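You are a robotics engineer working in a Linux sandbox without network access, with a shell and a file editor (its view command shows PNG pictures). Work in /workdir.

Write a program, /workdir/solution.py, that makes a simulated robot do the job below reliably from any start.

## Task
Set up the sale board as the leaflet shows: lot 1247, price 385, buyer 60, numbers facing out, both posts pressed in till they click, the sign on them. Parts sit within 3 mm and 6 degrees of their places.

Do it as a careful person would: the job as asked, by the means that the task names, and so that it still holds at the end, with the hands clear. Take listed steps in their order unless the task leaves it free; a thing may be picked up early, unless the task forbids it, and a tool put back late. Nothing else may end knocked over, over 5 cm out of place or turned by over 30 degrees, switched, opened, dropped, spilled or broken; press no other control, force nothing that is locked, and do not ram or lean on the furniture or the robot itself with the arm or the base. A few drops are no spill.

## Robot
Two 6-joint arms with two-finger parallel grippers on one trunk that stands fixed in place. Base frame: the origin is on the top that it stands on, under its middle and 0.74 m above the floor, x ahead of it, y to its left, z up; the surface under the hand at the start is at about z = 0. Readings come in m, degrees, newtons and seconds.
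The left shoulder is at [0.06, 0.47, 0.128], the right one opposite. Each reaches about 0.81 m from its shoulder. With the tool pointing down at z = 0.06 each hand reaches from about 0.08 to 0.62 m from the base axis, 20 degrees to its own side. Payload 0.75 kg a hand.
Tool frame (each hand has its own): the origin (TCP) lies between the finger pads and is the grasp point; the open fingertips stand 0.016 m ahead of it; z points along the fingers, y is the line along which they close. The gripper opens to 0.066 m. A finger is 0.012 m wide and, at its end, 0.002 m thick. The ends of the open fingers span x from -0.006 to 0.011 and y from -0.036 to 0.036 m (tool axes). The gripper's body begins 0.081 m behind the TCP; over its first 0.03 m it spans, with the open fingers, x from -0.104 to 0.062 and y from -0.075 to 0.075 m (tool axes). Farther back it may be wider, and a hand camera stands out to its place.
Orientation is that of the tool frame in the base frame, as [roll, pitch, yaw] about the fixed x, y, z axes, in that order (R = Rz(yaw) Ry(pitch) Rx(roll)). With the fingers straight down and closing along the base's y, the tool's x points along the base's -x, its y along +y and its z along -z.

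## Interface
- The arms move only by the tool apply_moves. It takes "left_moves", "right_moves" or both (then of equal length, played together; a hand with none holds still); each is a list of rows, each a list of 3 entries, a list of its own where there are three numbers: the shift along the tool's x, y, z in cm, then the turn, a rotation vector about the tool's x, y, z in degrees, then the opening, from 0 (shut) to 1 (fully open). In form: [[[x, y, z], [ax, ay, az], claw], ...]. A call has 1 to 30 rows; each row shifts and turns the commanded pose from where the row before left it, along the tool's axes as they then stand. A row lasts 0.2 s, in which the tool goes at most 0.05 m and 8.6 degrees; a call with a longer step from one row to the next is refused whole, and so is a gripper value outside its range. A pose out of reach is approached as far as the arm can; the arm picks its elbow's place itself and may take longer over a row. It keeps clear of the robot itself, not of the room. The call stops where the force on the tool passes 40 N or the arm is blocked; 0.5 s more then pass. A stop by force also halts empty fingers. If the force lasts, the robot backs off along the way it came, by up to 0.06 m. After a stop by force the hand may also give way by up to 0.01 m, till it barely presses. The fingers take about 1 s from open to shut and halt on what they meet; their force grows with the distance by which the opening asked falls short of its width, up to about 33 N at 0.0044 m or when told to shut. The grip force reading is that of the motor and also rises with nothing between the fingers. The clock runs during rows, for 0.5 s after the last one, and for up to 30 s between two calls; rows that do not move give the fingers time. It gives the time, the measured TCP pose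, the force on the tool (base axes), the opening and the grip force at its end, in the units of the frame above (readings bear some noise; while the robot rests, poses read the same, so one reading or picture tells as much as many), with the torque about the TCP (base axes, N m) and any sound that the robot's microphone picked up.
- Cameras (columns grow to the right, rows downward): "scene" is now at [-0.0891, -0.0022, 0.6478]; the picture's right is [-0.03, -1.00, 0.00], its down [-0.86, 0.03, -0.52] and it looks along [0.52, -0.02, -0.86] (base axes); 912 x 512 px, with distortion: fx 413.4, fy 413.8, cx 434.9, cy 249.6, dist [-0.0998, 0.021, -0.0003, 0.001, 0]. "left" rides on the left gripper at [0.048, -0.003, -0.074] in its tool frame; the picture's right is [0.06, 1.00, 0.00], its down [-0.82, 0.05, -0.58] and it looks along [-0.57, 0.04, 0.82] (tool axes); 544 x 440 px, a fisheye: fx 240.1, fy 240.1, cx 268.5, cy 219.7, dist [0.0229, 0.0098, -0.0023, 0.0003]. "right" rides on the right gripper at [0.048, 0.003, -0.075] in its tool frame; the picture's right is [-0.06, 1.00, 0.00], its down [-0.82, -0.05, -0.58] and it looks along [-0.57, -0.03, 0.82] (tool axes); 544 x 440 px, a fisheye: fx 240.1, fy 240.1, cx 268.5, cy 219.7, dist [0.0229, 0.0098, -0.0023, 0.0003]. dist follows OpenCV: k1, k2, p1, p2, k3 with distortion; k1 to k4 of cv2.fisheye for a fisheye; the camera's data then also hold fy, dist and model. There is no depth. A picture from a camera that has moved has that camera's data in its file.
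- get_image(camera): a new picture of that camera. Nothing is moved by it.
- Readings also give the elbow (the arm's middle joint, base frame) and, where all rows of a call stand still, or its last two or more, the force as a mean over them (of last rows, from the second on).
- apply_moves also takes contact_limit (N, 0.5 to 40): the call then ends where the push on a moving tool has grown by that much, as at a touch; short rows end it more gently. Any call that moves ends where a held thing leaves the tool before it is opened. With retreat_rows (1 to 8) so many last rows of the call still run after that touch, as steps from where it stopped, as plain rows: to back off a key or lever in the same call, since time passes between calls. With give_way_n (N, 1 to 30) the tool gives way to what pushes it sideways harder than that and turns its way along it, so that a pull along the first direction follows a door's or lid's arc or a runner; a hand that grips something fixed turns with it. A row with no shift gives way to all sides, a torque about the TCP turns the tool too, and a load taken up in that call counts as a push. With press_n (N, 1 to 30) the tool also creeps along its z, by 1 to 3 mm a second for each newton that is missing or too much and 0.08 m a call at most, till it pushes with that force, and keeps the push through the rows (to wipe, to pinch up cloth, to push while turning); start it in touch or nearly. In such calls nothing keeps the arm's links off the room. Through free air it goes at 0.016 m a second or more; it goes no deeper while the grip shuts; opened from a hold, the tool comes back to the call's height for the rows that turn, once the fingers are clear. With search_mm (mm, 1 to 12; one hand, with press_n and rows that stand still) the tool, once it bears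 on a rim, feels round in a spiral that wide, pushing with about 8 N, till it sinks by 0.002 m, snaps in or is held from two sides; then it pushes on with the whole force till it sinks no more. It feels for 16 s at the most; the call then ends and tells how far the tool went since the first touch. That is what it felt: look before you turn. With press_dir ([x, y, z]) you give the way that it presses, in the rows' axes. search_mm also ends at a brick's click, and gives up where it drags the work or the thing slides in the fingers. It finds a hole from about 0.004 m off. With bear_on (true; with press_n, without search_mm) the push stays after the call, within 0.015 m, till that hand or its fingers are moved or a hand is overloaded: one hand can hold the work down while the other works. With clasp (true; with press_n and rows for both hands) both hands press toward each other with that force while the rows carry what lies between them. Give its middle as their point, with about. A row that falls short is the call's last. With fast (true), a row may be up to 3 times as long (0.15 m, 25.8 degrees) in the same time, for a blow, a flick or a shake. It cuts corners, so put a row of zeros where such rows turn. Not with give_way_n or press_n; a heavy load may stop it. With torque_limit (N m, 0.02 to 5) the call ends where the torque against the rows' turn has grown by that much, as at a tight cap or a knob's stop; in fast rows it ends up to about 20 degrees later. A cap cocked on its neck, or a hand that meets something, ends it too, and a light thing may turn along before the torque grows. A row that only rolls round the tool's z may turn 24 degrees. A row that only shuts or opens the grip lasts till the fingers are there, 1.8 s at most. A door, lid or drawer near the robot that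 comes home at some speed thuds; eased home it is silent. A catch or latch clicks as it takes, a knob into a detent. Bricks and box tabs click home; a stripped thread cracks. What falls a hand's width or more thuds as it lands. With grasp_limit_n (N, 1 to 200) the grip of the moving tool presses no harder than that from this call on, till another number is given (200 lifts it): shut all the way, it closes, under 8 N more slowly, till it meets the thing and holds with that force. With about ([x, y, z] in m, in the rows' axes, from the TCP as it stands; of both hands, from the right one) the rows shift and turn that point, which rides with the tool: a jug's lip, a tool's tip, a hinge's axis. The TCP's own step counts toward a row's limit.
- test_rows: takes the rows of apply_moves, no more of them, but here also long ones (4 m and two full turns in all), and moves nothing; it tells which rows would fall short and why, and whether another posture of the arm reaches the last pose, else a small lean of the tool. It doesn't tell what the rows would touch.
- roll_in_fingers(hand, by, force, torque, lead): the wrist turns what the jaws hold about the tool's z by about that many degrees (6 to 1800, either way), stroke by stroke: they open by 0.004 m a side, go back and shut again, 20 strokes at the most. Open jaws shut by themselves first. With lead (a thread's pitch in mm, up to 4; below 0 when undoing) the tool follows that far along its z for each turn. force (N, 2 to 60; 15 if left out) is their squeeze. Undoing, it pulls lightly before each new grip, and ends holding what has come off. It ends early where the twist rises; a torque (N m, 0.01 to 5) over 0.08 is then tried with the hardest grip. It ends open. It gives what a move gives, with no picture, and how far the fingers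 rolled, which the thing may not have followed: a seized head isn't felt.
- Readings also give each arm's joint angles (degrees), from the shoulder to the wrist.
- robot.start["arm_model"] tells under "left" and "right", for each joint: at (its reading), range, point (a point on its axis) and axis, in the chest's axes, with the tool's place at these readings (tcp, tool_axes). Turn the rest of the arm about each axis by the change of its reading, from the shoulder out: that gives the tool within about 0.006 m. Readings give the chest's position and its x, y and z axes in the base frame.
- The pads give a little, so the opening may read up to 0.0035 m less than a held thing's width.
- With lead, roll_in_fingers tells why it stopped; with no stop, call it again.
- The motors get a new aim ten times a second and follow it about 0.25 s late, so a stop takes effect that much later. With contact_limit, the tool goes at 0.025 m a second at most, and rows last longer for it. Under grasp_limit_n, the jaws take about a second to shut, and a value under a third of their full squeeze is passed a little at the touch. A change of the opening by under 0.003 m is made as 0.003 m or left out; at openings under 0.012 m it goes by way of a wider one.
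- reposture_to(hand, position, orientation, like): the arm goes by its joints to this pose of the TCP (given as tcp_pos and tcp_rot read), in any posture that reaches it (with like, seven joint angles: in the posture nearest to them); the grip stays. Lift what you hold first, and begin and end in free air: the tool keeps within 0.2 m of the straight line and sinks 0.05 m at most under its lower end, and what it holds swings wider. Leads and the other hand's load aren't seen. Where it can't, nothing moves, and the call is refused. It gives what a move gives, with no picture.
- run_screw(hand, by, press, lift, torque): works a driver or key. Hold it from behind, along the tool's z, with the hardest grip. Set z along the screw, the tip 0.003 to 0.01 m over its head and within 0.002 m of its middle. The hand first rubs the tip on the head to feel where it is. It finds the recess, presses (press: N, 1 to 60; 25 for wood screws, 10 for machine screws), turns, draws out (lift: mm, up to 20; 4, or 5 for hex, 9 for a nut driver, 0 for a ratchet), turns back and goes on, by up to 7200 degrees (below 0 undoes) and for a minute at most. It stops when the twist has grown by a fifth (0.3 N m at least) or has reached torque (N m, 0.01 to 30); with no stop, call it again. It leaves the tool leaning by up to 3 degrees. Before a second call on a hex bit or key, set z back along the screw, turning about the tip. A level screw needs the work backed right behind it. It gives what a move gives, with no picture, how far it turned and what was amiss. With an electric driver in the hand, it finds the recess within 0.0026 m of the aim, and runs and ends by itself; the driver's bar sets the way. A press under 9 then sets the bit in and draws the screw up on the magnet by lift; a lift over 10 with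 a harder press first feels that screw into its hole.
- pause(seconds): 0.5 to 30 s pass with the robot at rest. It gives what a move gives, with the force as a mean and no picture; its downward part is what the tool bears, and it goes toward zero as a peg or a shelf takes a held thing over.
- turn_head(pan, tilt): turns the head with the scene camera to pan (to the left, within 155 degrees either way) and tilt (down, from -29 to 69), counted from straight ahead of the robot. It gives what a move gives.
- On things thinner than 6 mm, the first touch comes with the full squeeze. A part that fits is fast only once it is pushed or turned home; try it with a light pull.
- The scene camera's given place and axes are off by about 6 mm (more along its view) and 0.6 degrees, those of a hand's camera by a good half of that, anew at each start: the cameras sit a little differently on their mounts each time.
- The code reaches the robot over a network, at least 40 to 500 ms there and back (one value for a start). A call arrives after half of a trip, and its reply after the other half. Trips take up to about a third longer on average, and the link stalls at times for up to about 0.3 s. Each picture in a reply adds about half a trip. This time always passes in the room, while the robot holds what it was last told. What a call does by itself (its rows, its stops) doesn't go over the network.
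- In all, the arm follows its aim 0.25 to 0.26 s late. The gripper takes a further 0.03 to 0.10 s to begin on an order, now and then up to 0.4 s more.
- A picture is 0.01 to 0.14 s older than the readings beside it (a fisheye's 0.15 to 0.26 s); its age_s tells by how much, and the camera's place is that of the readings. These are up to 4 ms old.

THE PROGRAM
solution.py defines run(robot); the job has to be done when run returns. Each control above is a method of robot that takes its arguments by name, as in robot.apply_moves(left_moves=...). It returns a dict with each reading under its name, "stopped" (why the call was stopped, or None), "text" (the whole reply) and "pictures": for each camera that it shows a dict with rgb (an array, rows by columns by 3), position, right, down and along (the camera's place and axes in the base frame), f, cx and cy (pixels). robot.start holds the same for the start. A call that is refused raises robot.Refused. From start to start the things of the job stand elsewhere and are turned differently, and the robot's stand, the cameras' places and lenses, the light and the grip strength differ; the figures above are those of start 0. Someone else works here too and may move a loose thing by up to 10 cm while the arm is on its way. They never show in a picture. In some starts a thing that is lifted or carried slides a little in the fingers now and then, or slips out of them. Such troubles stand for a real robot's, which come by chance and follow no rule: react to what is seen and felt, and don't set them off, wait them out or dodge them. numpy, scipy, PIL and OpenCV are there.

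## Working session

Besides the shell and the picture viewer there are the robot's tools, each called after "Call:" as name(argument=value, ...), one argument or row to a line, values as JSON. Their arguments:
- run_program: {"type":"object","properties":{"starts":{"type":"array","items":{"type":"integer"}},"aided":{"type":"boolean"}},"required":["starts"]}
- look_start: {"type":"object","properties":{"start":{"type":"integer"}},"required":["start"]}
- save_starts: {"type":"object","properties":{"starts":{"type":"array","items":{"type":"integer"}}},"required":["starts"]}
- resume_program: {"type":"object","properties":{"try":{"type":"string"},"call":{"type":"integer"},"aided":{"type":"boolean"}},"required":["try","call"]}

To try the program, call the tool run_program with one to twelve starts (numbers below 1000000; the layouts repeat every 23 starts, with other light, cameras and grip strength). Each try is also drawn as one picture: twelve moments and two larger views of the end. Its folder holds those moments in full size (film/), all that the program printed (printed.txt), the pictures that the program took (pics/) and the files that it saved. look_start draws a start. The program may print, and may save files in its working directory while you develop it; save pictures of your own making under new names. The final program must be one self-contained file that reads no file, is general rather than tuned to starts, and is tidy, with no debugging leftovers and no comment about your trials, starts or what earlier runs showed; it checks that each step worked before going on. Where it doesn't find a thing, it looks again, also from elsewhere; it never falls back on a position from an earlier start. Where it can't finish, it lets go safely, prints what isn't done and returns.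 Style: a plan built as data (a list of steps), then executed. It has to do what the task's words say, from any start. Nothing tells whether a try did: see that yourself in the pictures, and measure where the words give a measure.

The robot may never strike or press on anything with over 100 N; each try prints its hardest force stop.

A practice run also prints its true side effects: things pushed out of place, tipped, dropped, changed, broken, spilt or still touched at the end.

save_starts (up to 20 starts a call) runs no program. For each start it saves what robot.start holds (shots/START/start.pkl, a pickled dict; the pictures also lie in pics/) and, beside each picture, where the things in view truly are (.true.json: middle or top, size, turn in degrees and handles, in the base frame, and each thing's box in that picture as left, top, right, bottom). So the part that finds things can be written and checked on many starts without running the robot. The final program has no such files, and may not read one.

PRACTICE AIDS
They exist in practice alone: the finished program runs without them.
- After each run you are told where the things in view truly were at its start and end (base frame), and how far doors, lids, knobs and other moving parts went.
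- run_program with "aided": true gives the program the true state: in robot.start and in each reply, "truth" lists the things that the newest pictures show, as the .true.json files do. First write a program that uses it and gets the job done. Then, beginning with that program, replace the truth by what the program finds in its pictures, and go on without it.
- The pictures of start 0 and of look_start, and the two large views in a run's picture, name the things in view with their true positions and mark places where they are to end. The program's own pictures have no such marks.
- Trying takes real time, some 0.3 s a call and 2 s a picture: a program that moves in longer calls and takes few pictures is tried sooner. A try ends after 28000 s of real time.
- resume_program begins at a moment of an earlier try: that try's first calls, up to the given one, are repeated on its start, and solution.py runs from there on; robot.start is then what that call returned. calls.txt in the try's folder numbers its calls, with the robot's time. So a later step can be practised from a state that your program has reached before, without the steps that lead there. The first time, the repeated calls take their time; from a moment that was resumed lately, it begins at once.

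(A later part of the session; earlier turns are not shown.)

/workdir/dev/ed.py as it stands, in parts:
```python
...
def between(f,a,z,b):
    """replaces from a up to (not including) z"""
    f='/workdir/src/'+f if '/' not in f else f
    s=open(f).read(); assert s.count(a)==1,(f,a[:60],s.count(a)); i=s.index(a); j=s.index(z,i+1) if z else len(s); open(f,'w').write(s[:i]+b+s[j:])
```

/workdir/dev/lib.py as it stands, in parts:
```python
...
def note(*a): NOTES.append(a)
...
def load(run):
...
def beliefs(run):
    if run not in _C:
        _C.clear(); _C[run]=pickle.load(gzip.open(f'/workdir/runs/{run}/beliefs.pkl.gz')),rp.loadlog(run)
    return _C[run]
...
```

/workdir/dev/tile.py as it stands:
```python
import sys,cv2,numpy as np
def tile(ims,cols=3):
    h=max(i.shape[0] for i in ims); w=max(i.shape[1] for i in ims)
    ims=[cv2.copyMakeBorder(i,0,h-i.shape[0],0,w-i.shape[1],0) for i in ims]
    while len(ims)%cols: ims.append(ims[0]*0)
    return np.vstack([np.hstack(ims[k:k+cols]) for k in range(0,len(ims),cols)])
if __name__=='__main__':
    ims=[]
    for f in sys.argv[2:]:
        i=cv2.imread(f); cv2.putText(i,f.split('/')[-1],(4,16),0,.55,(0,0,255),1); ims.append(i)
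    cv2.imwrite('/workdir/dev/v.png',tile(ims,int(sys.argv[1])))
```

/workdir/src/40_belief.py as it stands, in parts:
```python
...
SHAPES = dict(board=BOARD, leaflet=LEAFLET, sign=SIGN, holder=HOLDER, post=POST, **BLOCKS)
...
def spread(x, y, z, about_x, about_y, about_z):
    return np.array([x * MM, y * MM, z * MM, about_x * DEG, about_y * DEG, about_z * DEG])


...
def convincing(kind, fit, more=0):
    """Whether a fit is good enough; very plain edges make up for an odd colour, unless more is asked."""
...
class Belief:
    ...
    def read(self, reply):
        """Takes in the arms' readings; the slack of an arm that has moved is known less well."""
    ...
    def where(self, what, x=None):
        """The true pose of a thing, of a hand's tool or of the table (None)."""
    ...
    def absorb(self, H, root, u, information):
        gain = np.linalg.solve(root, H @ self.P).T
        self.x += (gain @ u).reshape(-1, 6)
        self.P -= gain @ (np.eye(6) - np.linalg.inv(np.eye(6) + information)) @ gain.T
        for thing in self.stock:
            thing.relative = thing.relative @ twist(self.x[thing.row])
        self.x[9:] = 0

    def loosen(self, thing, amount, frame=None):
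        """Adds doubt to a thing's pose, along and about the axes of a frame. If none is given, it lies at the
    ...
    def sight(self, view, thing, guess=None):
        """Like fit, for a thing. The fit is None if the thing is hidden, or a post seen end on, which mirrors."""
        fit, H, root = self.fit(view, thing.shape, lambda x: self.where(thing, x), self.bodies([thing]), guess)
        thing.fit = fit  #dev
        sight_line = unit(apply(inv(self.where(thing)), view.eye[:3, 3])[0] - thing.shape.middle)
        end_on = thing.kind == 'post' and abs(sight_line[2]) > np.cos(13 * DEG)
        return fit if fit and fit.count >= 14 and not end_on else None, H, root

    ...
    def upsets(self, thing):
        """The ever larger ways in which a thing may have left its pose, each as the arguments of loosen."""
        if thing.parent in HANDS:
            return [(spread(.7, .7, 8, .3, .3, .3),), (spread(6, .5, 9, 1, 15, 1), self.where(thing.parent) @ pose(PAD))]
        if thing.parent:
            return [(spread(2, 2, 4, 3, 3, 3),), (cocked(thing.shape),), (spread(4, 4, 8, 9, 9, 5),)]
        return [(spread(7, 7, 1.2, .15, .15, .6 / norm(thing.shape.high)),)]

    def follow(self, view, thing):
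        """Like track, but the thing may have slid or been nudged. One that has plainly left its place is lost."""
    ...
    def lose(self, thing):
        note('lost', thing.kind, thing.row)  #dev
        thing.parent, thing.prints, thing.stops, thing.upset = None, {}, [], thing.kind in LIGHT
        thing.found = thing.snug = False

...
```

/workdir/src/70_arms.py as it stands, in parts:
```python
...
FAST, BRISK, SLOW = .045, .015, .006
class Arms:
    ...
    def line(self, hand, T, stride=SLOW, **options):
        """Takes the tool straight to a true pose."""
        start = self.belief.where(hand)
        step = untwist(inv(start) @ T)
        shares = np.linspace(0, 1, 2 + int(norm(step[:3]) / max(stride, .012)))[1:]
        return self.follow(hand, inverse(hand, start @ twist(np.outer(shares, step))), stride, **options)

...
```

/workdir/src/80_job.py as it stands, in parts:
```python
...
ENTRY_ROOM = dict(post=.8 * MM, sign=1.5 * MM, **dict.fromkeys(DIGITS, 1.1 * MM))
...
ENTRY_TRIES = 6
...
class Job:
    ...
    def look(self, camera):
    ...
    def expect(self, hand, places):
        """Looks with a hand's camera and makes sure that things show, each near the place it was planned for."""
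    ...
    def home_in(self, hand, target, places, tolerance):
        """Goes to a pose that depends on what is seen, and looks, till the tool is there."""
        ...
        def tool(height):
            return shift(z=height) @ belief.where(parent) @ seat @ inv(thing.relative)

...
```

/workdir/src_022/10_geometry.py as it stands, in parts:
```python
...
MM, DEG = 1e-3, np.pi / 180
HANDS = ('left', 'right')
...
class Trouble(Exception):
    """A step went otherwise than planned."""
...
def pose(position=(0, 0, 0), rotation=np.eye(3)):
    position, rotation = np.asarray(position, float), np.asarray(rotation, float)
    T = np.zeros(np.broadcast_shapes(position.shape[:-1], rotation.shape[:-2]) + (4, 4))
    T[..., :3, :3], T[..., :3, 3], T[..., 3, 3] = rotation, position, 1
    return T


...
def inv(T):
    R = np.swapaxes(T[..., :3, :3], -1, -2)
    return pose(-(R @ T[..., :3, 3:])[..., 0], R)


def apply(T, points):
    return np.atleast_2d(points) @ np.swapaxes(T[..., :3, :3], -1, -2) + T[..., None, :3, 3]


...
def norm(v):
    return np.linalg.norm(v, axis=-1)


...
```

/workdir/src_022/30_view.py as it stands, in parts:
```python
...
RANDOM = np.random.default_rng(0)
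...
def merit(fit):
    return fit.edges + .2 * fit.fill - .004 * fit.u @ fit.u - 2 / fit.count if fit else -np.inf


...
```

```bash
cd /workdir; cp -r src src_025b; cat dev/hook.py | head -120; cat dev/ih.py; cat dev/ev.py
```

```text
# ================= development hook (not in the final program) =================
import pickle as _pickle, time as _time, traceback as _traceback
_LOG = []
_STATE = {}


class _Logged:
    def __init__(self, robot):
        self._robot, self.start, self.Refused = robot, self._strip(robot.start), robot.Refused
        self._note('start', {}, robot.start)

    def _strip(self, reply):
        return {k: v for k, v in reply.items() if k != 'truth'}

    def _note(self, name, kw, reply):
        r = dict(reply) if isinstance(reply, dict) else reply
        if isinstance(r, dict) and r.get('pictures'):
            r['pictures'] = {c: {k: (None if k == 'rgb' else v) for k, v in p.items()} for c, p in r['pictures'].items()}
        _LOG.append((name, kw, r))
        _STATE['n'] = len(_LOG) - 1
        if isinstance(r, dict):
            _STATE['t'] = r.get('t', _STATE.get('t'))
            if 'truth' in r: _STATE['truth'] = r['truth']

    def __getattr__(self, name):
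        def call(**kw):
            try:
                reply = getattr(self._robot, name)(**kw)
            except self.Refused as e:
                self._note(name, kw, 'REFUSED ' + str(e)); note('REFUSED', name, e)
                raise
            self._note(name, kw, reply)
            odd = {k: v for k, v in reply.items() if (k in ('stopped', 'heard') or 'reach' in k) and v}
            if odd: note(name, odd)
            if len(_LOG) % 100 == 0: _pickle.dump(_LOG, open('log.pkl', 'wb'))
            return self._strip(reply)
        return call


def note(*a):
    with open('notes.txt', 'a') as f: print('[%s t=%s]' % (_STATE.get('n'), _STATE.get('t')), *a, file=f)


_WORDS = dict(zero='0', one='1', two='2', three='3', four='4', five='5', six='6', seven='7', eight='8', nine='9')


def audit(job, camera, seen):
    _STATE['job'] = job
    b = job.belief
    _STATE.setdefault('snaps', []).append((_STATE['n'], camera, b.x.copy(), {h: b.where(h) for h in HANDS}, [(t.kind, t.row, b.where(t), t in seen, t.parent if t.parent in HANDS else t.parent and t.parent.kind) for t in b.things]))


def dump_belief(b):
    import copy
    d = copy.deepcopy({k: v for k, v in b.__dict__.items() if k not in ('stock', 'board', 'leaflet')})
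    d['stock'] = [{k: (v.row if isinstance(v, Thing) else copy.deepcopy(v)) for k, v in t.__dict__.items() if k not in ('shape', 'fit')} for t in b.stock]
    return d


def before_look(job, camera):
    _STATE['job'] = job
    _STATE.setdefault('beliefs', {})[_STATE['n']] = dump_belief(job.belief)


_run = run


def run(robot):
    np.set_printoptions(precision=2, suppress=True, linewidth=200)
    t0 = _time.process_time()
    try:
        _run(_Logged(robot))
    except Exception:
        print(_traceback.format_exc())
    finally:
        print('calls', len(_LOG), 'pictures', sum(1 for e in _LOG if e[0] == 'get_image'), 't', _STATE.get('t'), 'cpu %.0f' % (_time.process_time() - t0))
        _pickle.dump(_LOG, open('log.pkl', 'wb')); _pickle.dump(_STATE.get('snaps'), open('snaps.pkl', 'wb'))
        import gzip
        _pickle.dump(_STATE.get('beliefs'), gzip.open('beliefs.pkl.gz', 'wb', 1))
"""ih.py RUN row from to: the thing's pose relative to the hand over the looks"""
from lib import *
r,s=sys.argv[1].split('_'); run='%03d_start%s'%(int(r),s); row,a,z=map(int,sys.argv[2:5]); first=None
for n,cam,x,hands,things in pickle.load(open(f'/workdir/runs/{run}/snaps.pkl','rb')):
    if a<=n<=z:
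        for kind,rw,T,seen,parent in things:
            if rw==row:
                tilt=T[:2,2]/DEG
                if parent in HANDS:
                    R=pose(-PAD)@inv(hands[parent])@T
                    if first is None: first=R
                    print(n,cam,seen,'in hand',untwist(R@inv(first))*np.repeat([1000,1/DEG],3),'tilt',tilt)
                else: print(n,cam,seen,parent,T[:3,3]/MM,'tilt',tilt)
"""ev.py TAG RUN...: fits every known thing in every recorded look (with the prior as it was) and a displaced control"""
from lib import *
import multiprocessing as mp
def one(a):
    run,n=a; b,v=state(run,n); out=[]
    if b.mat is None: return out
    for t in b.things:
        if t is b.leaflet and v.camera!='scene': continue
        NOTES.clear(); t.fit=None; ok=int(b.follow(v,t)); f=t.fit
        if f is None or f.count<14: continue
        if ok and NOTES: ok=2
        if not t.found: ok=-1
        neg=None
        if ok>0 and t.parent not in HANDS and t is not b.board:
            rel,P=t.relative.copy(),b.P.copy(); a=RANDOM.uniform(0,7); t.relative=shift(.045*np.cos(a),.045*np.sin(a))@rel; b.loosen(t,on_table(7,.6/norm(t.shape.high)))
            g=b.fit(v,t.shape,lambda x:b.where(t,x),b.bodies([t]))[0]; t.relative,b.P=rel,P
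            if g and g.count>=14 and norm((g.pose-b.where(t))[:3,3])>.008: neg=(g.count,g.edges,g.fill,convincing(t.kind,g))
        out.append((run,n,v.camera,t.kind,t.row,'hand' if t.parent in HANDS else t.parent.kind if t.parent else 'lost' if ok<0 else 'mat',ok,f.count,f.edges,f.fill,f.u@f.u,neg))
    return out
if __name__=='__main__':
    runs=['%03d_start%s'%(int(a.split('_')[0]),a.split('_')[1]) for a in sys.argv[2:]]
    jobs=[(r,n) for r in runs for n in beliefs(r)[0]]; t0=time.time()
    with mp.Pool(2) as p: R=sum(p.map(one,jobs,chunksize=20),[])
    pickle.dump(R,open(f'/tmp/ev_{sys.argv[1]}.pkl','wb')); print('%.0f s'%(time.time()-t0))
    for key in sorted({(r[3],r[5],r[2]=='scene') for r in R}):
        S=[r for r in R if (r[3],r[5],r[2]=='scene')==key]; N=[r[-1] for r in S if r[-1]]
        print('%-7s %-6s %-5s n%4d wider%3d fail%3d'%(key[0],key[1],'scene' if key[2] else '',len(S),sum(r[6]==2 for r in S),sum(r[6]<=0 for r in S)),'edges',np.percentile([r[8] for r in S],(2,10,50)),'fill',np.percentile([r[9] for r in S],(2,10,50)),'neg %d/%d'%(sum(x[3] for x in N),len(N)), np.percentile([x[1] for x in N],(50,95)) if N else '')
```

```bash
cd /workdir/dev; cat lib.py; cat t_bk.py | head -50
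```

```text
import glob,sys,time,pickle,json
sys.path.insert(0,'/workdir/dev')
for _f in sorted(glob.glob('/workdir/src/*.py')): exec(compile(open(_f).read(),_f,'exec'))
NOTES=[]
def note(*a): NOTES.append(a)
np.set_printoptions(precision=2,suppress=True,linewidth=200)
WORDS=dict(zero='0',one='1',two='2',three='3',four='4',five='5',six='6',seven='7',eight='8',nine='9')
def true_things(lst):
    out=[]
    for t in lst:
        n=t['name']; d=None
        if n.startswith('figure') and n.split()[1] in WORDS:
            d=WORDS[n.split()[1]]; k=[p for p in DIGITS if d in DIGITS[p]][0]
        else: k={'stepped board':'board','red sign':'sign','brass post':'post','post holder':'holder','leaflet':'leaflet'}.get(n)
        if k and t['centre'][1]<.62: out.append((k,d,shift(*t['centre'][:2],t['foot_top_z'][0])@turn(2,t['yaw']*DEG),t))
    return out
def shot_truth(i):
    out={}
    for c in ['scene','left','right']:
        for e in true_things(json.load(open(f'/workdir/shots/{i}/pics/000_{c}.true.json'))['things']): out[e[0],e[1],tuple(np.round(e[2][:2,3],2))]=e
    return list(out.values())
def yaw(T): return np.degrees(np.arctan2(T[1,0],T[0,0]))
def overlay(view,belief,k=1,things=None):
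    im=cv2.resize(np.clip(view.rgb[:,:,::-1],0,255).astype(np.uint8),None,fx=k,fy=k,interpolation=cv2.INTER_CUBIC)
    view.eye=belief.eye(view,belief.x)
    for t in things or belief.things:
        m=edge_marks(view,t.shape,belief.where(t),belief.bodies([t]))
        if len(m.points)==0: continue
        f,p=find_edges(view,m,2); good=(p>.15)&(norm(f-m.pixels)<1.1)
        for uv,g in zip(m.pixels,good): cv2.circle(im,tuple(np.round(((uv+.5)*k-.5)*16).astype(int)),12,(255,0,255) if g else (0,0,255),-1,cv2.LINE_AA,4)
    return im
from tile import tile
def load(run):
    d=f'/workdir/runs/{run}'; L=pickle.load(open(d+'/log.pkl','rb')); files=sorted(glob.glob(d+'/pics/*.png'),key=lambda f:int(f.split('/')[-1].split('_')[0])); k=3
    for n,kw,r in L:
        if isinstance(r,dict):
            for c,p in (r.get('pictures') or {}).items():
                if p['rgb'] is not None: p['rgb']=cv2.imdecode(p['rgb'],1); continue
                if n=='start': p['file']=d+f'/pics/000_{c}.png'
                else: p['file']=files[k]; k+=1; assert c in p['file']
                p['rgb']=cv2.imread(p['file'])[:,:,::-1]
    return L
def audit(*a): pass
def before_look(*a): pass
import gzip,copy,rp
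_C={}
def beliefs(run):
    if run not in _C:
        _C.clear(); _C[run]=pickle.load(gzip.open(f'/workdir/runs/{run}/beliefs.pkl.gz')),rp.loadlog(run)
    return _C[run]
def state(run,n):
    """belief before the look of call n, and its view"""
    B,L=beliefs(run); d=copy.deepcopy(B[n]); b=Belief(rp.withpics(L[0][2])) if '_blank' not in globals() else copy.deepcopy(_blank)
    if '_blank' not in globals(): globals()['_blank']=copy.deepcopy(b)
    for t,e in zip(b.stock,d.pop('stock')):
        t.__dict__.update(e); t.shape=SHAPES[t.kind]
        if isinstance(t.parent,int): t.parent=b.stock[t.parent-9]
    b.__dict__.update(d); b.snags=[]; c=L[n][1]['camera']; v=View(c,rp.withpics(L[n][2])['pictures'][c],b.balances,b.mat)
    if c in HANDS: b.angles[c]=inverse(c,v.told@inv(b.mounts[c]))
    v.eye=b.eye(v,b.x)
    return b,v
def crop(v,b,t,T=None,size=360,label=''):
    T=b.where(t) if T is None else T
    m=edge_marks(v,t.shape,T,b.bodies([t])); px=v.project(apply(T,t.shape.outline)); px=px[v.holds(px,0)]
    if len(px)==0: return np.zeros((size,size,3),np.uint8)
    c=(px.min(0)+px.max(0))/2; r=(px.max(0)-px.min(0)).max()/2+14; k=size/2/r
    M=np.array([[k,0,size/2-k*c[0]],[0,k,size/2-k*c[1]]]); im=cv2.warpAffine(np.clip(v.rgb[:,:,::-1],0,255).astype(np.uint8),M,(size,size),flags=cv2.INTER_CUBIC)
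    if len(m.points):
        f,p=find_edges(v,m,2); good=(p>.15)&(norm(f-m.pixels)<1.3)
        for uv,g in zip(m.pixels,good): cv2.circle(im,tuple(np.round((M@[*uv,1])*16).astype(int)),22,(0,255,0) if g else (0,0,255),-1,cv2.LINE_AA,4)
    cv2.putText(im,label,(3,13),0,.45,(255,0,255),1); return im
"""per entry: true and believed offset (tool axes) at the touch"""
from lib import *
import re,glob
def things_of(rep):
    tr=rep['truth']; return tr['things'] if isinstance(tr,dict) else tr
R=[]
for f in sorted(glob.glob(f'/workdir/runs/{sys.argv[1]}/notes.txt')):
    d=f[:-10]; S=pickle.load(open(d+'/snaps.pkl','rb')); L=pickle.load(open(d+'/log.pkl','rb')); group=[]; step=None; k0=0
    for l in open(f):
        if '=====' in l:
            k0=0
            if l.split('=====')[1]!=step: group=[]; step=l.split('=====')[1]
        m=re.search(r'home (\d) \[(.*)\] ([\d.]+)',l)
        if m: last=np.array([float(x) for x in m[2].split()])
        m=re.search(r'\[(\d+) .*(entered|touched) (-?[\d.]+) \[(.*)\]',l)
        if m and not (group and group[-1][0]==int(m[1])-1):
            n=int(m[1]); k,cam,x,hands,things=[s for s in S if s[0]<n][-1]
            held=[t for t in things if t[4] in HANDS][0]; H=hands[held[4]]
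            c=apply(held[2],SHAPES[held[0]].middle)[0]
            t=min(things_of(L[n][2]),key=lambda t:norm(np.array(t['centre'])-c))
            ey=unit(H[:3,1]*(1,1,0)); ex=np.cross(ey,-UP); ex*=np.sign(ex@H[:3,0])
            group.append([n,float(m[3]),np.array(t['centre']),np.array([float(x) for x in m[4].split()]+[0]),ex,ey,held[0],t['tilt'],np.arcsin(H[2,0])/DEG,k0,float(m[3]),held[4],t['yaw']]); k0+=1
        elif m: group[-1][10]=float(m[3])
        m=re.search(r'\[(\d+) .*\] put ',l)
        if m and group and group[-1][10]>3.5:
            t=min(things_of(L[int(m[1])][2]),key=lambda t:norm(np.array(t['centre'])-group[-1][2]))
            for n,e,c,o,ex,ey,kind,tilt,lean,k,e2,hand,yaw in group:
                true=(c-t['centre'])/MM
                R.append((d[-12:],n,kind,hand,k,e,e2,true@ex,true@ey,o@ex,o@ey,tilt,lean,(yaw-t['yaw']+180)%360-180))
            group=[]
if len(sys.argv)>2:
    for r in R: print(r[0][-3:],r[1],r[2],r[3][0],'try',r[4],'e',r[5],r[6],'true',np.round(r[7:9],1),'bel',np.round(r[9:11],1),'tilt',r[11],'lean',round(r[12]),'yaw',r[13] if r[2]!='post' else '')
for nm,sel in (('block',lambda r:r[2] in DIGITS),('post',lambda r:r[2]=='post'),('sign',lambda r:r[2]=='sign')):
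    A=np.array([r[4:] for r in R if sel(r)],float)
    print(nm,[(int((A[A[:,0]==k,2]>3.5).sum()),int((A[:,0]==k).sum())) for k in range(6)],'first e',np.histogram(A[:,1],np.arange(-1,5.1,.5))[0],'second fails',int(((A[:,1]!=A[:,2])&(A[:,2]<3.5)).sum()))
```

```bash
cd /workdir/dev; cat > t_up.py <<'EOF'
"""in-hand jumps accepted by vision vs truth"""
from lib import *
import re
def things_of(rep):
    tr=rep['truth']; return tr['things'] if isinstance(tr,dict) else tr
for pat in sys.argv[1:]:
  for f in sorted(glob.glob(f'/workdir/runs/{pat}/notes.txt')):
    d=f[:-10]; S=pickle.load(open(d+'/snaps.pkl','rb')); L=pickle.load(open(d+'/log.pkl','rb')); N=open(f).read(); prev=None
    B=pickle.load(gzip.open(d+'/beliefs.pkl.gz'))
    for n,cam,x,hands,things in S:
        held=[t for t in things if t[4] in HANDS]
        if not held: continue
        kind,row,T,seen,h=held[0]; before=B[n]['stock'][row-9]['relative']; after=inv(hands[h])@T
        c=np.vstack(SHAPES[kind].corners); jump=norm(apply(after-before,c)).max()/MM
        if jump<1.8 or 'truth' not in L[n][2] or kind=='sign': continue
        m=SHAPES[kind].middle; cb,ca=apply(hands[h]@before,m)[0],apply(T,m)[0]
        t=min(things_of(L[n][2]),key=lambda t:norm(np.array(t['centre'])-ca))
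        ms=re.findall(r'\[%d [^\]]*\] miss \w+ %s %d (\S+) (.*)'%(n,kind,row),N)
        tb,ta=np.degrees(np.arccos(min((hands[h]@before)[2,2],1))),np.degrees(np.arccos(min(T[2,2],1)))
        print(d[-12:].replace('start',''),n,kind,'j%.1f'%jump,'err %.1f>%.1f'%(norm(cb-t['centre'])/MM,norm(ca-t['centre'])/MM),'tilt %.0f>%.0f (%s)'%(tb,ta,t['tilt']),' '.join(re.sub(r'np.float\d+|[(),\[\]]','',b) +';' for a,b in ms[-2:]))
EOF
OMP_NUM_THREADS=1 python t_up.py '022_*' '025_*' | cut -c1-170
```

```text
022_201 365 post j6.3 err 3.6>3.9 tilt 0>7 (6) 97 0.14 0.74 0 88 0.53 0.96 1; 88 0.53 0.96 1 95 0.81 1.0 1;
022_201 382 post j7.4 err 4.3>6.3 tilt 0>0 (7) 98 0.21 0.67 0 72 0.64 0.88 2; 72 0.64 0.88 2 86 0.77 1.0 1;
022_201 386 post j10.5 err 6.5>3.5 tilt 0>7 (7) 94 0.4 0.98 1 94 0.44 0.98 1; 94 0.4 0.98 1 86 0.84 1.0 2;
022_203 83 white j5.3 err 5.5>2.3 tilt 0>0 (1) 
022_203 127 white j2.3 err 3.0>1.4 tilt 0>0 (1) 
022_203 148 white j2.1 err 2.3>1.7 tilt 6>6 (6) 
022_203 169 yellow j4.5 err 3.1>4.0 tilt 0>6 (1) 95 0.6 0.96 1 96 0.83 0.93 0;
022_203 211 yellow j4.7 err 4.7>2.9 tilt 12>12 (11) 
022_203 317 blue j5.5 err 4.9>1.3 tilt 0>0 (1) 90 0.61 0.78 2 89 0.93 0.89 1;
022_205 89 white j5.0 err 6.9>4.5 tilt 7>7 (7) 
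022_205 111 yellow j10.7 err 11.7>3.0 tilt 0>0 (1) 
022_205 127 yellow j8.3 err 9.5>3.9 tilt 8>8 (8) 102 0.48 0.99 1 97 0.85 1.0 3;
022_205 154 yellow j10.6 err 10.3>3.7 tilt 1>3 (3) 103 0.67 1.0 14 103 0.83 1.0 1;
022_205 210 yellow j2.4 err 6.1>5.7 tilt 1>0 (1) 
022_205 298 post j2.2 err 4.2>5.5 tilt 13>14 (14) 
022_205 405 post j3.1 err 7.8>6.9 tilt 3>3 (4) 72 0.25 1.0 0 74 0.83 1.0 0;
022_206 59 white j4.1 err 6.0>4.4 tilt 3>2 (2) 84 0.3 0.89 0 85 0.72 0.91 0; 85 0.72 0.91 0 84 0.93 0.87 0;
022_206 315 post j1.9 err 4.1>3.7 tilt 0>1 (1) 100 0.4 0.97 0 98 0.91 1.0 8;
022_206 331 post j7.6 err 5.4>5.0 tilt 1>4 (2) 69 0.25 1.0 0 71 0.67 1.0 1; 71 0.67 1.0 1 78 0.88 1.0 1;
022_206 393 post j2.4 err 3.1>4.2 tilt 2>1 (0) 
022_207 173 yellow j13.3 err 2.6>1.5 tilt 0>18 (17) 89 0.28 0.99 0 85 0.53 1.0 0; 89 0.28 0.99 0 104 0.86 1.0 2;
022_210 24 white j2.8 err 4.1>2.0 tilt 0>0 (1) 
022_211 20 white j6.6 err 8.6>8.7 tilt 7>6 (7) 125 0.11 0.96 0 112 0.92 1.0 20;
022_211 22 white j2.9 err 5.4>6.7 tilt 0>0 (0) 
022_211 47 white j4.6 err 10.2>7.8 tilt 0>0 (1) 106 0.15 0.91 0 83 0.78 0.97 7;
022_211 64 yellow j2.0 err 7.8>7.9 tilt 1>2 (1) 107 0.09 0.97 0 94 0.71 0.99 3; 94 0.71 0.99 3 94 1.0 1.0 6;
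022_211 142 white j9.5 err 11.7>6.7 tilt 2>2 (4) 103 0.44 1.0 8 102 0.86 0.98 3;
022_211 225 white j2.8 err 5.7>5.2 tilt 1>1 (1) 
022_211 248 white j3.2 err 5.5>6.8 tilt 0>2 (1) 58 0.74 1.0 0 57 0.96 1.0 0;
022_211 256 white j3.6 err 7.8>7.2 tilt 1>5 (5) 51 0.73 0.97 0 48 0.95 1.0 0;
022_211 357 yellow j7.3 err 9.7>6.2 tilt 0>0 (0) 
022_212 23 white j2.6 err 9.5>7.9 tilt 8>8 (8) 
022_212 25 white j3.4 err 9.4>8.5 tilt 0>1 (2) 
022_212 113 white j2.9 err 7.7>6.8 tilt 1>1 (1) 
022_212 195 yellow j3.5 err 7.8>7.6 tilt 0>0 (1) 
022_212 216 yellow j2.4 err 7.9>7.5 tilt 16>16 (16) 
022_212 218 yellow j4.4 err 8.3>7.6 tilt 0>0 (1) 
022_212 536 post j2.9 err 6.0>7.2 tilt 0>1 (0) 
022_212 538 post j2.2 err 6.7>7.7 tilt 1>1 (1) 
022_214 342 post j1.8 err 4.7>5.1 tilt 1>0 (0) 
025_201 189 yellow j4.0 err 2.8>5.0 tilt 0>4 (1) 126 0.46 0.96 0 127 0.46 0.99 0; 126 0.46 0.96 0 129 0.61 0.95 0;
025_201 200 yellow j3.8 err 4.7>2.8 tilt 13>12 (13) 129 0.46 1.0 0 129 0.47 0.97 0; 129 0.46 1.0 0 126 0.92 0.99 0;
025_211 25 white j8.2 err 9.0>9.1 tilt 14>15 (16) 79 0.56 0.96 1 82 0.76 0.97 4; 82 0.76 0.97 4 69 0.98 0.99 1;
025_211 27 white j7.3 err 12.6>9.7 tilt 1>4 (4) 
025_211 239 white j10.5 err 11.7>6.7 tilt 13>13 (13) 102 0.3 0.87 1 84 0.87 0.91 5;
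025_211 241 white j4.0 err 7.5>6.7 tilt 0>0 (1) 
025_211 280 white j2.4 err 7.4>6.4 tilt 13>13 (13) 
025_211 664 yellow j3.7 err 8.1>6.9 tilt 13>13 (12) 
025_211 689 blue j2.8 err 5.7>5.3 tilt 0>0 (1) 
025_212 118 white j4.1 err 7.0>6.5 tilt 1>1 (1) 
025_212 181 yellow j3.5 err 8.6>7.0 tilt 11>10 (11) 
025_215 70 white j1.9 err 7.9>7.6 tilt 1>1 (1) 
025_216 417 post j4.1 err 3.5>6.7 tilt 1>1 (0) 96 0.58 1.0 0 105 0.79 1.0 0;
025_216 422 post j4.9 err 6.1>7.3 tilt 1>4 (1) 122 0.62 0.98 6 106 0.79 1.0 0;
025_216 432 post j15.8 err 6.5>6.1 tilt 5>10 (2) 121 0.43 0.81 0 125 0.46 0.68 1; 121 0.43 0.81 0 112 0.84 0.99 4;
025_216 503 post j5.7 err 3.4>3.6 tilt 1>6 (6) 116 0.19 0.99 0 114 0.59 0.99 1; 114 0.59 0.99 1 114 0.87 0.96 1;
025_217 57 white j4.9 err 6.3>3.2 tilt 13>14 (14) 82 0.47 0.99 2 82 0.75 0.95 2;
025_217 141 white j10.5 err 13.7>4.5 tilt 0>0 (0) 
025_217 143 white j2.2 err 4.8>3.6 tilt 0>0 (1) 
025_217 172 yellow j2.3 err 4.6>3.5 tilt 0>2 (0) 131 0.73 1.0 0 132 0.95 0.99 0;
025_217 247 yellow j4.0 err 5.9>4.1 tilt 0>0 (0) 109 0.08 0.97 0 108 0.9 1.0 1;
025_217 420 post j2.4 err 4.3>2.7 tilt 13>13 (14) 
025_218 399 post j2.5 err 4.1>2.6 tilt 0>1 (0) 105 0.57 1.0 0 103 0.84 1.0 10;
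025_219 47 white j5.0 err 6.2>4.3 tilt 14>14 (14) 80 0.6 0.96 1 77 0.93 0.95 2;
025_219 219 yellow j4.9 err 5.4>3.2 tilt 0>1 (1) 
025_219 245 yellow j2.6 err 5.4>3.5 tilt 0>0 (1) 
025_219 268 yellow j6.2 err 7.4>4.3 tilt 0>0 (1) 103 0.48 0.98 3 103 0.81 0.98 5;
025_221 125 white j5.2 err 4.1>2.2 tilt 14>13 (14) 98 0.6 0.96 1 98 0.94 0.94 0;
025_221 127 white j4.2 err 4.1>2.6 tilt 0>0 (0) 
025_221 194 yellow j4.2 err 4.6>1.5 tilt 0>0 (2) 
025_221 294 yellow j2.5 err 2.9>2.4 tilt 0>0 (1) 101 0.53 0.97 0 98 0.85 0.99 0;
025_221 439 post j2.7 err 1.1>1.8 tilt 1>1 (4) 105 0.37 1.0 0 112 0.84 1.0 12;
```

```bash
cd /workdir/dev; cat > e30.py <<'EOF'
from ed import *
between('40_belief.py','    def follow(self, view, thing):','    def lose(self, thing):','''    def follow(self, view, thing):
        """Like track, but the thing may have slid or been nudged. One that has plainly left its place is lost."""
        fit, H, root = self.sight(view, thing)
        if fit is None:
            return False
        usual = chosen = self.P
        held = thing.parent in HANDS
        for size, upset in enumerate(self.upsets(thing)):
            if thing.snug or convincing(thing.kind, fit) and (fit.edges > .8 or fit.count < 40):
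                break
            self.P = usual.copy()
            self.loosen(thing, *upset)
            wider = self.sight(view, thing)
            note('miss', view.camera, thing.kind, thing.row, upset[0][4] / DEG, [f and (f.count, round(f.edges, 2), round(f.fill, 2), round(f.u @ f.u)) for f in (fit, wider[0])]) if not convincing(thing.kind, fit) or merit(wider[0]) > merit(fit) + .1 else 0  #dev
            margin = .24 if held and chosen is usual else .1 * (size + convincing(thing.kind, fit))
            if convincing(thing.kind, wider[0], .1 * held) and merit(wider[0]) > merit(fit) + margin:
                (fit, H, root), chosen = wider, self.P
        self.P = chosen
        thing.fit = fit  #dev
        if convincing(thing.kind, fit):
            self.absorb(H, root, fit.u, fit.information)
            return True
        gone = fit.fill < .25 and fit.count > 20 or fit.count > 50 and thing.parent is None
        if gone and fit.edges < .45 and not held and thing is not self.leaflet:
            self.lose(thing)
        return held and fit.edges > .4 and fit.fill > .9

''')
between('80_job.py','ENTRY_ROOM = ','ENTRY_TRIES','''# The touches on a seat: how far the hand aims past the rim, the stride, and how far the thing must then have sunk.
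TOUCHES = (4 * MM, MM, MM), (7.5 * MM, SLOW, 2.3 * MM), (11 * MM, SLOW, np.inf)
ENTERED = 4.5 * MM
''')
between('80_job.py','        belief, arms, hand, room = self.belief, self.arms, thing.parent, ENTRY_ROOM','        self.mishaps += 1\n        raise Trouble(f\'the {thing.name} does not find','''        belief, arms, hand = self.belief, self.arms, thing.parent
        for misses in range(ENTRY_TRIES):
            aside = pose(RANDOM.normal(0, MM * (misses > 2), 3) * (1, 1, 0))
            if misses:
                arms.line(hand, aside @ tool(depth + 6 * MM), free=False)
                self.expect(hand, places)
            if thing.kind == 'sign':
                belief.loosen(thing, spread(3, 0, 0, 0, 0, 0), belief.where(thing))
                self.look('scene')
            self.home_in(hand, lambda: aside @ tool(depth + 6 * MM), places, 1.4 * MM)
            for reach, stride, least in TOUCHES:
                arms.line(hand, aside @ tool(depth - reach), stride, free=False)
                sunk = (tool(depth) - belief.where(hand))[2, 3]
                note('entered' if sunk < least or sunk > ENTERED else 'touched', round(sunk / MM, 1), np.round((belief.where(hand) - tool(0))[:2, 3] / MM, 1))  #dev
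                if sunk > ENTERED:
                    return
                if sunk < least:
                    break
''')
EOF
python e30.py; cd ..; python dev/build.py; grep -n "def enter" -A24 src/80_job.py; cat dev/build.py
```

```text
2021 lines
247:    def enter(self, thing, tool, depth, places):
248-        """Starts a held thing into a seat; tool gives the hand's pose for a height over the seat's floor.
249-        It touches lightly first, or a miss would turn the thing in the fingers; the later tries cast about."""
250-        belief, arms, hand = self.belief, self.arms, thing.parent
251-        for misses in range(ENTRY_TRIES):
252-            aside = pose(RANDOM.normal(0, MM * (misses > 2), 3) * (1, 1, 0))
253-            if misses:
254-                arms.line(hand, aside @ tool(depth + 6 * MM), free=False)
255-                self.expect(hand, places)
256-            if thing.kind == 'sign':
257-                belief.loosen(thing, spread(3, 0, 0, 0, 0, 0), belief.where(thing))
258-                self.look('scene')
259-            self.home_in(hand, lambda: aside @ tool(depth + 6 * MM), places, 1.4 * MM)
260-            for reach, stride, least in TOUCHES:
261-                arms.line(hand, aside @ tool(depth - reach), stride, free=False)
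262-                sunk = (tool(depth) - belief.where(hand))[2, 3]
263-                note('entered' if sunk < least or sunk > ENTERED else 'touched', round(sunk / MM, 1), np.round((belief.where(hand) - tool(0))[:2, 3] / MM, 1))  #dev
264-                if sunk > ENTERED:
265-                    return
266-                if sunk < least:
267-                    break
268-        self.mishaps += 1
269-        raise Trouble(f'the {thing.name} does not find its seat')
270-
271-    def put(self, thing, parent, seat, depth):
"""build.py [final] [probe file]: lines ending in '#dev' are dropped in the final program"""
import glob,sys,re
parts=[open(f).read().strip('\n') for f in sorted(glob.glob('/workdir/src/*.py'))]
s='\n\n\n'.join(parts)+'\n'
if 'final' in sys.argv: s=''.join(l for l in s.splitlines(True) if not l.rstrip().endswith('#dev'))
else:
    for f in sys.argv[1:]: s+='\n\n'+open(f).read()
    s+=open('/workdir/dev/hook.py').read()
open('/workdir/solution.py','w').write(s); compile(s,'solution.py','exec'); print(len(s.splitlines()),'lines')
```

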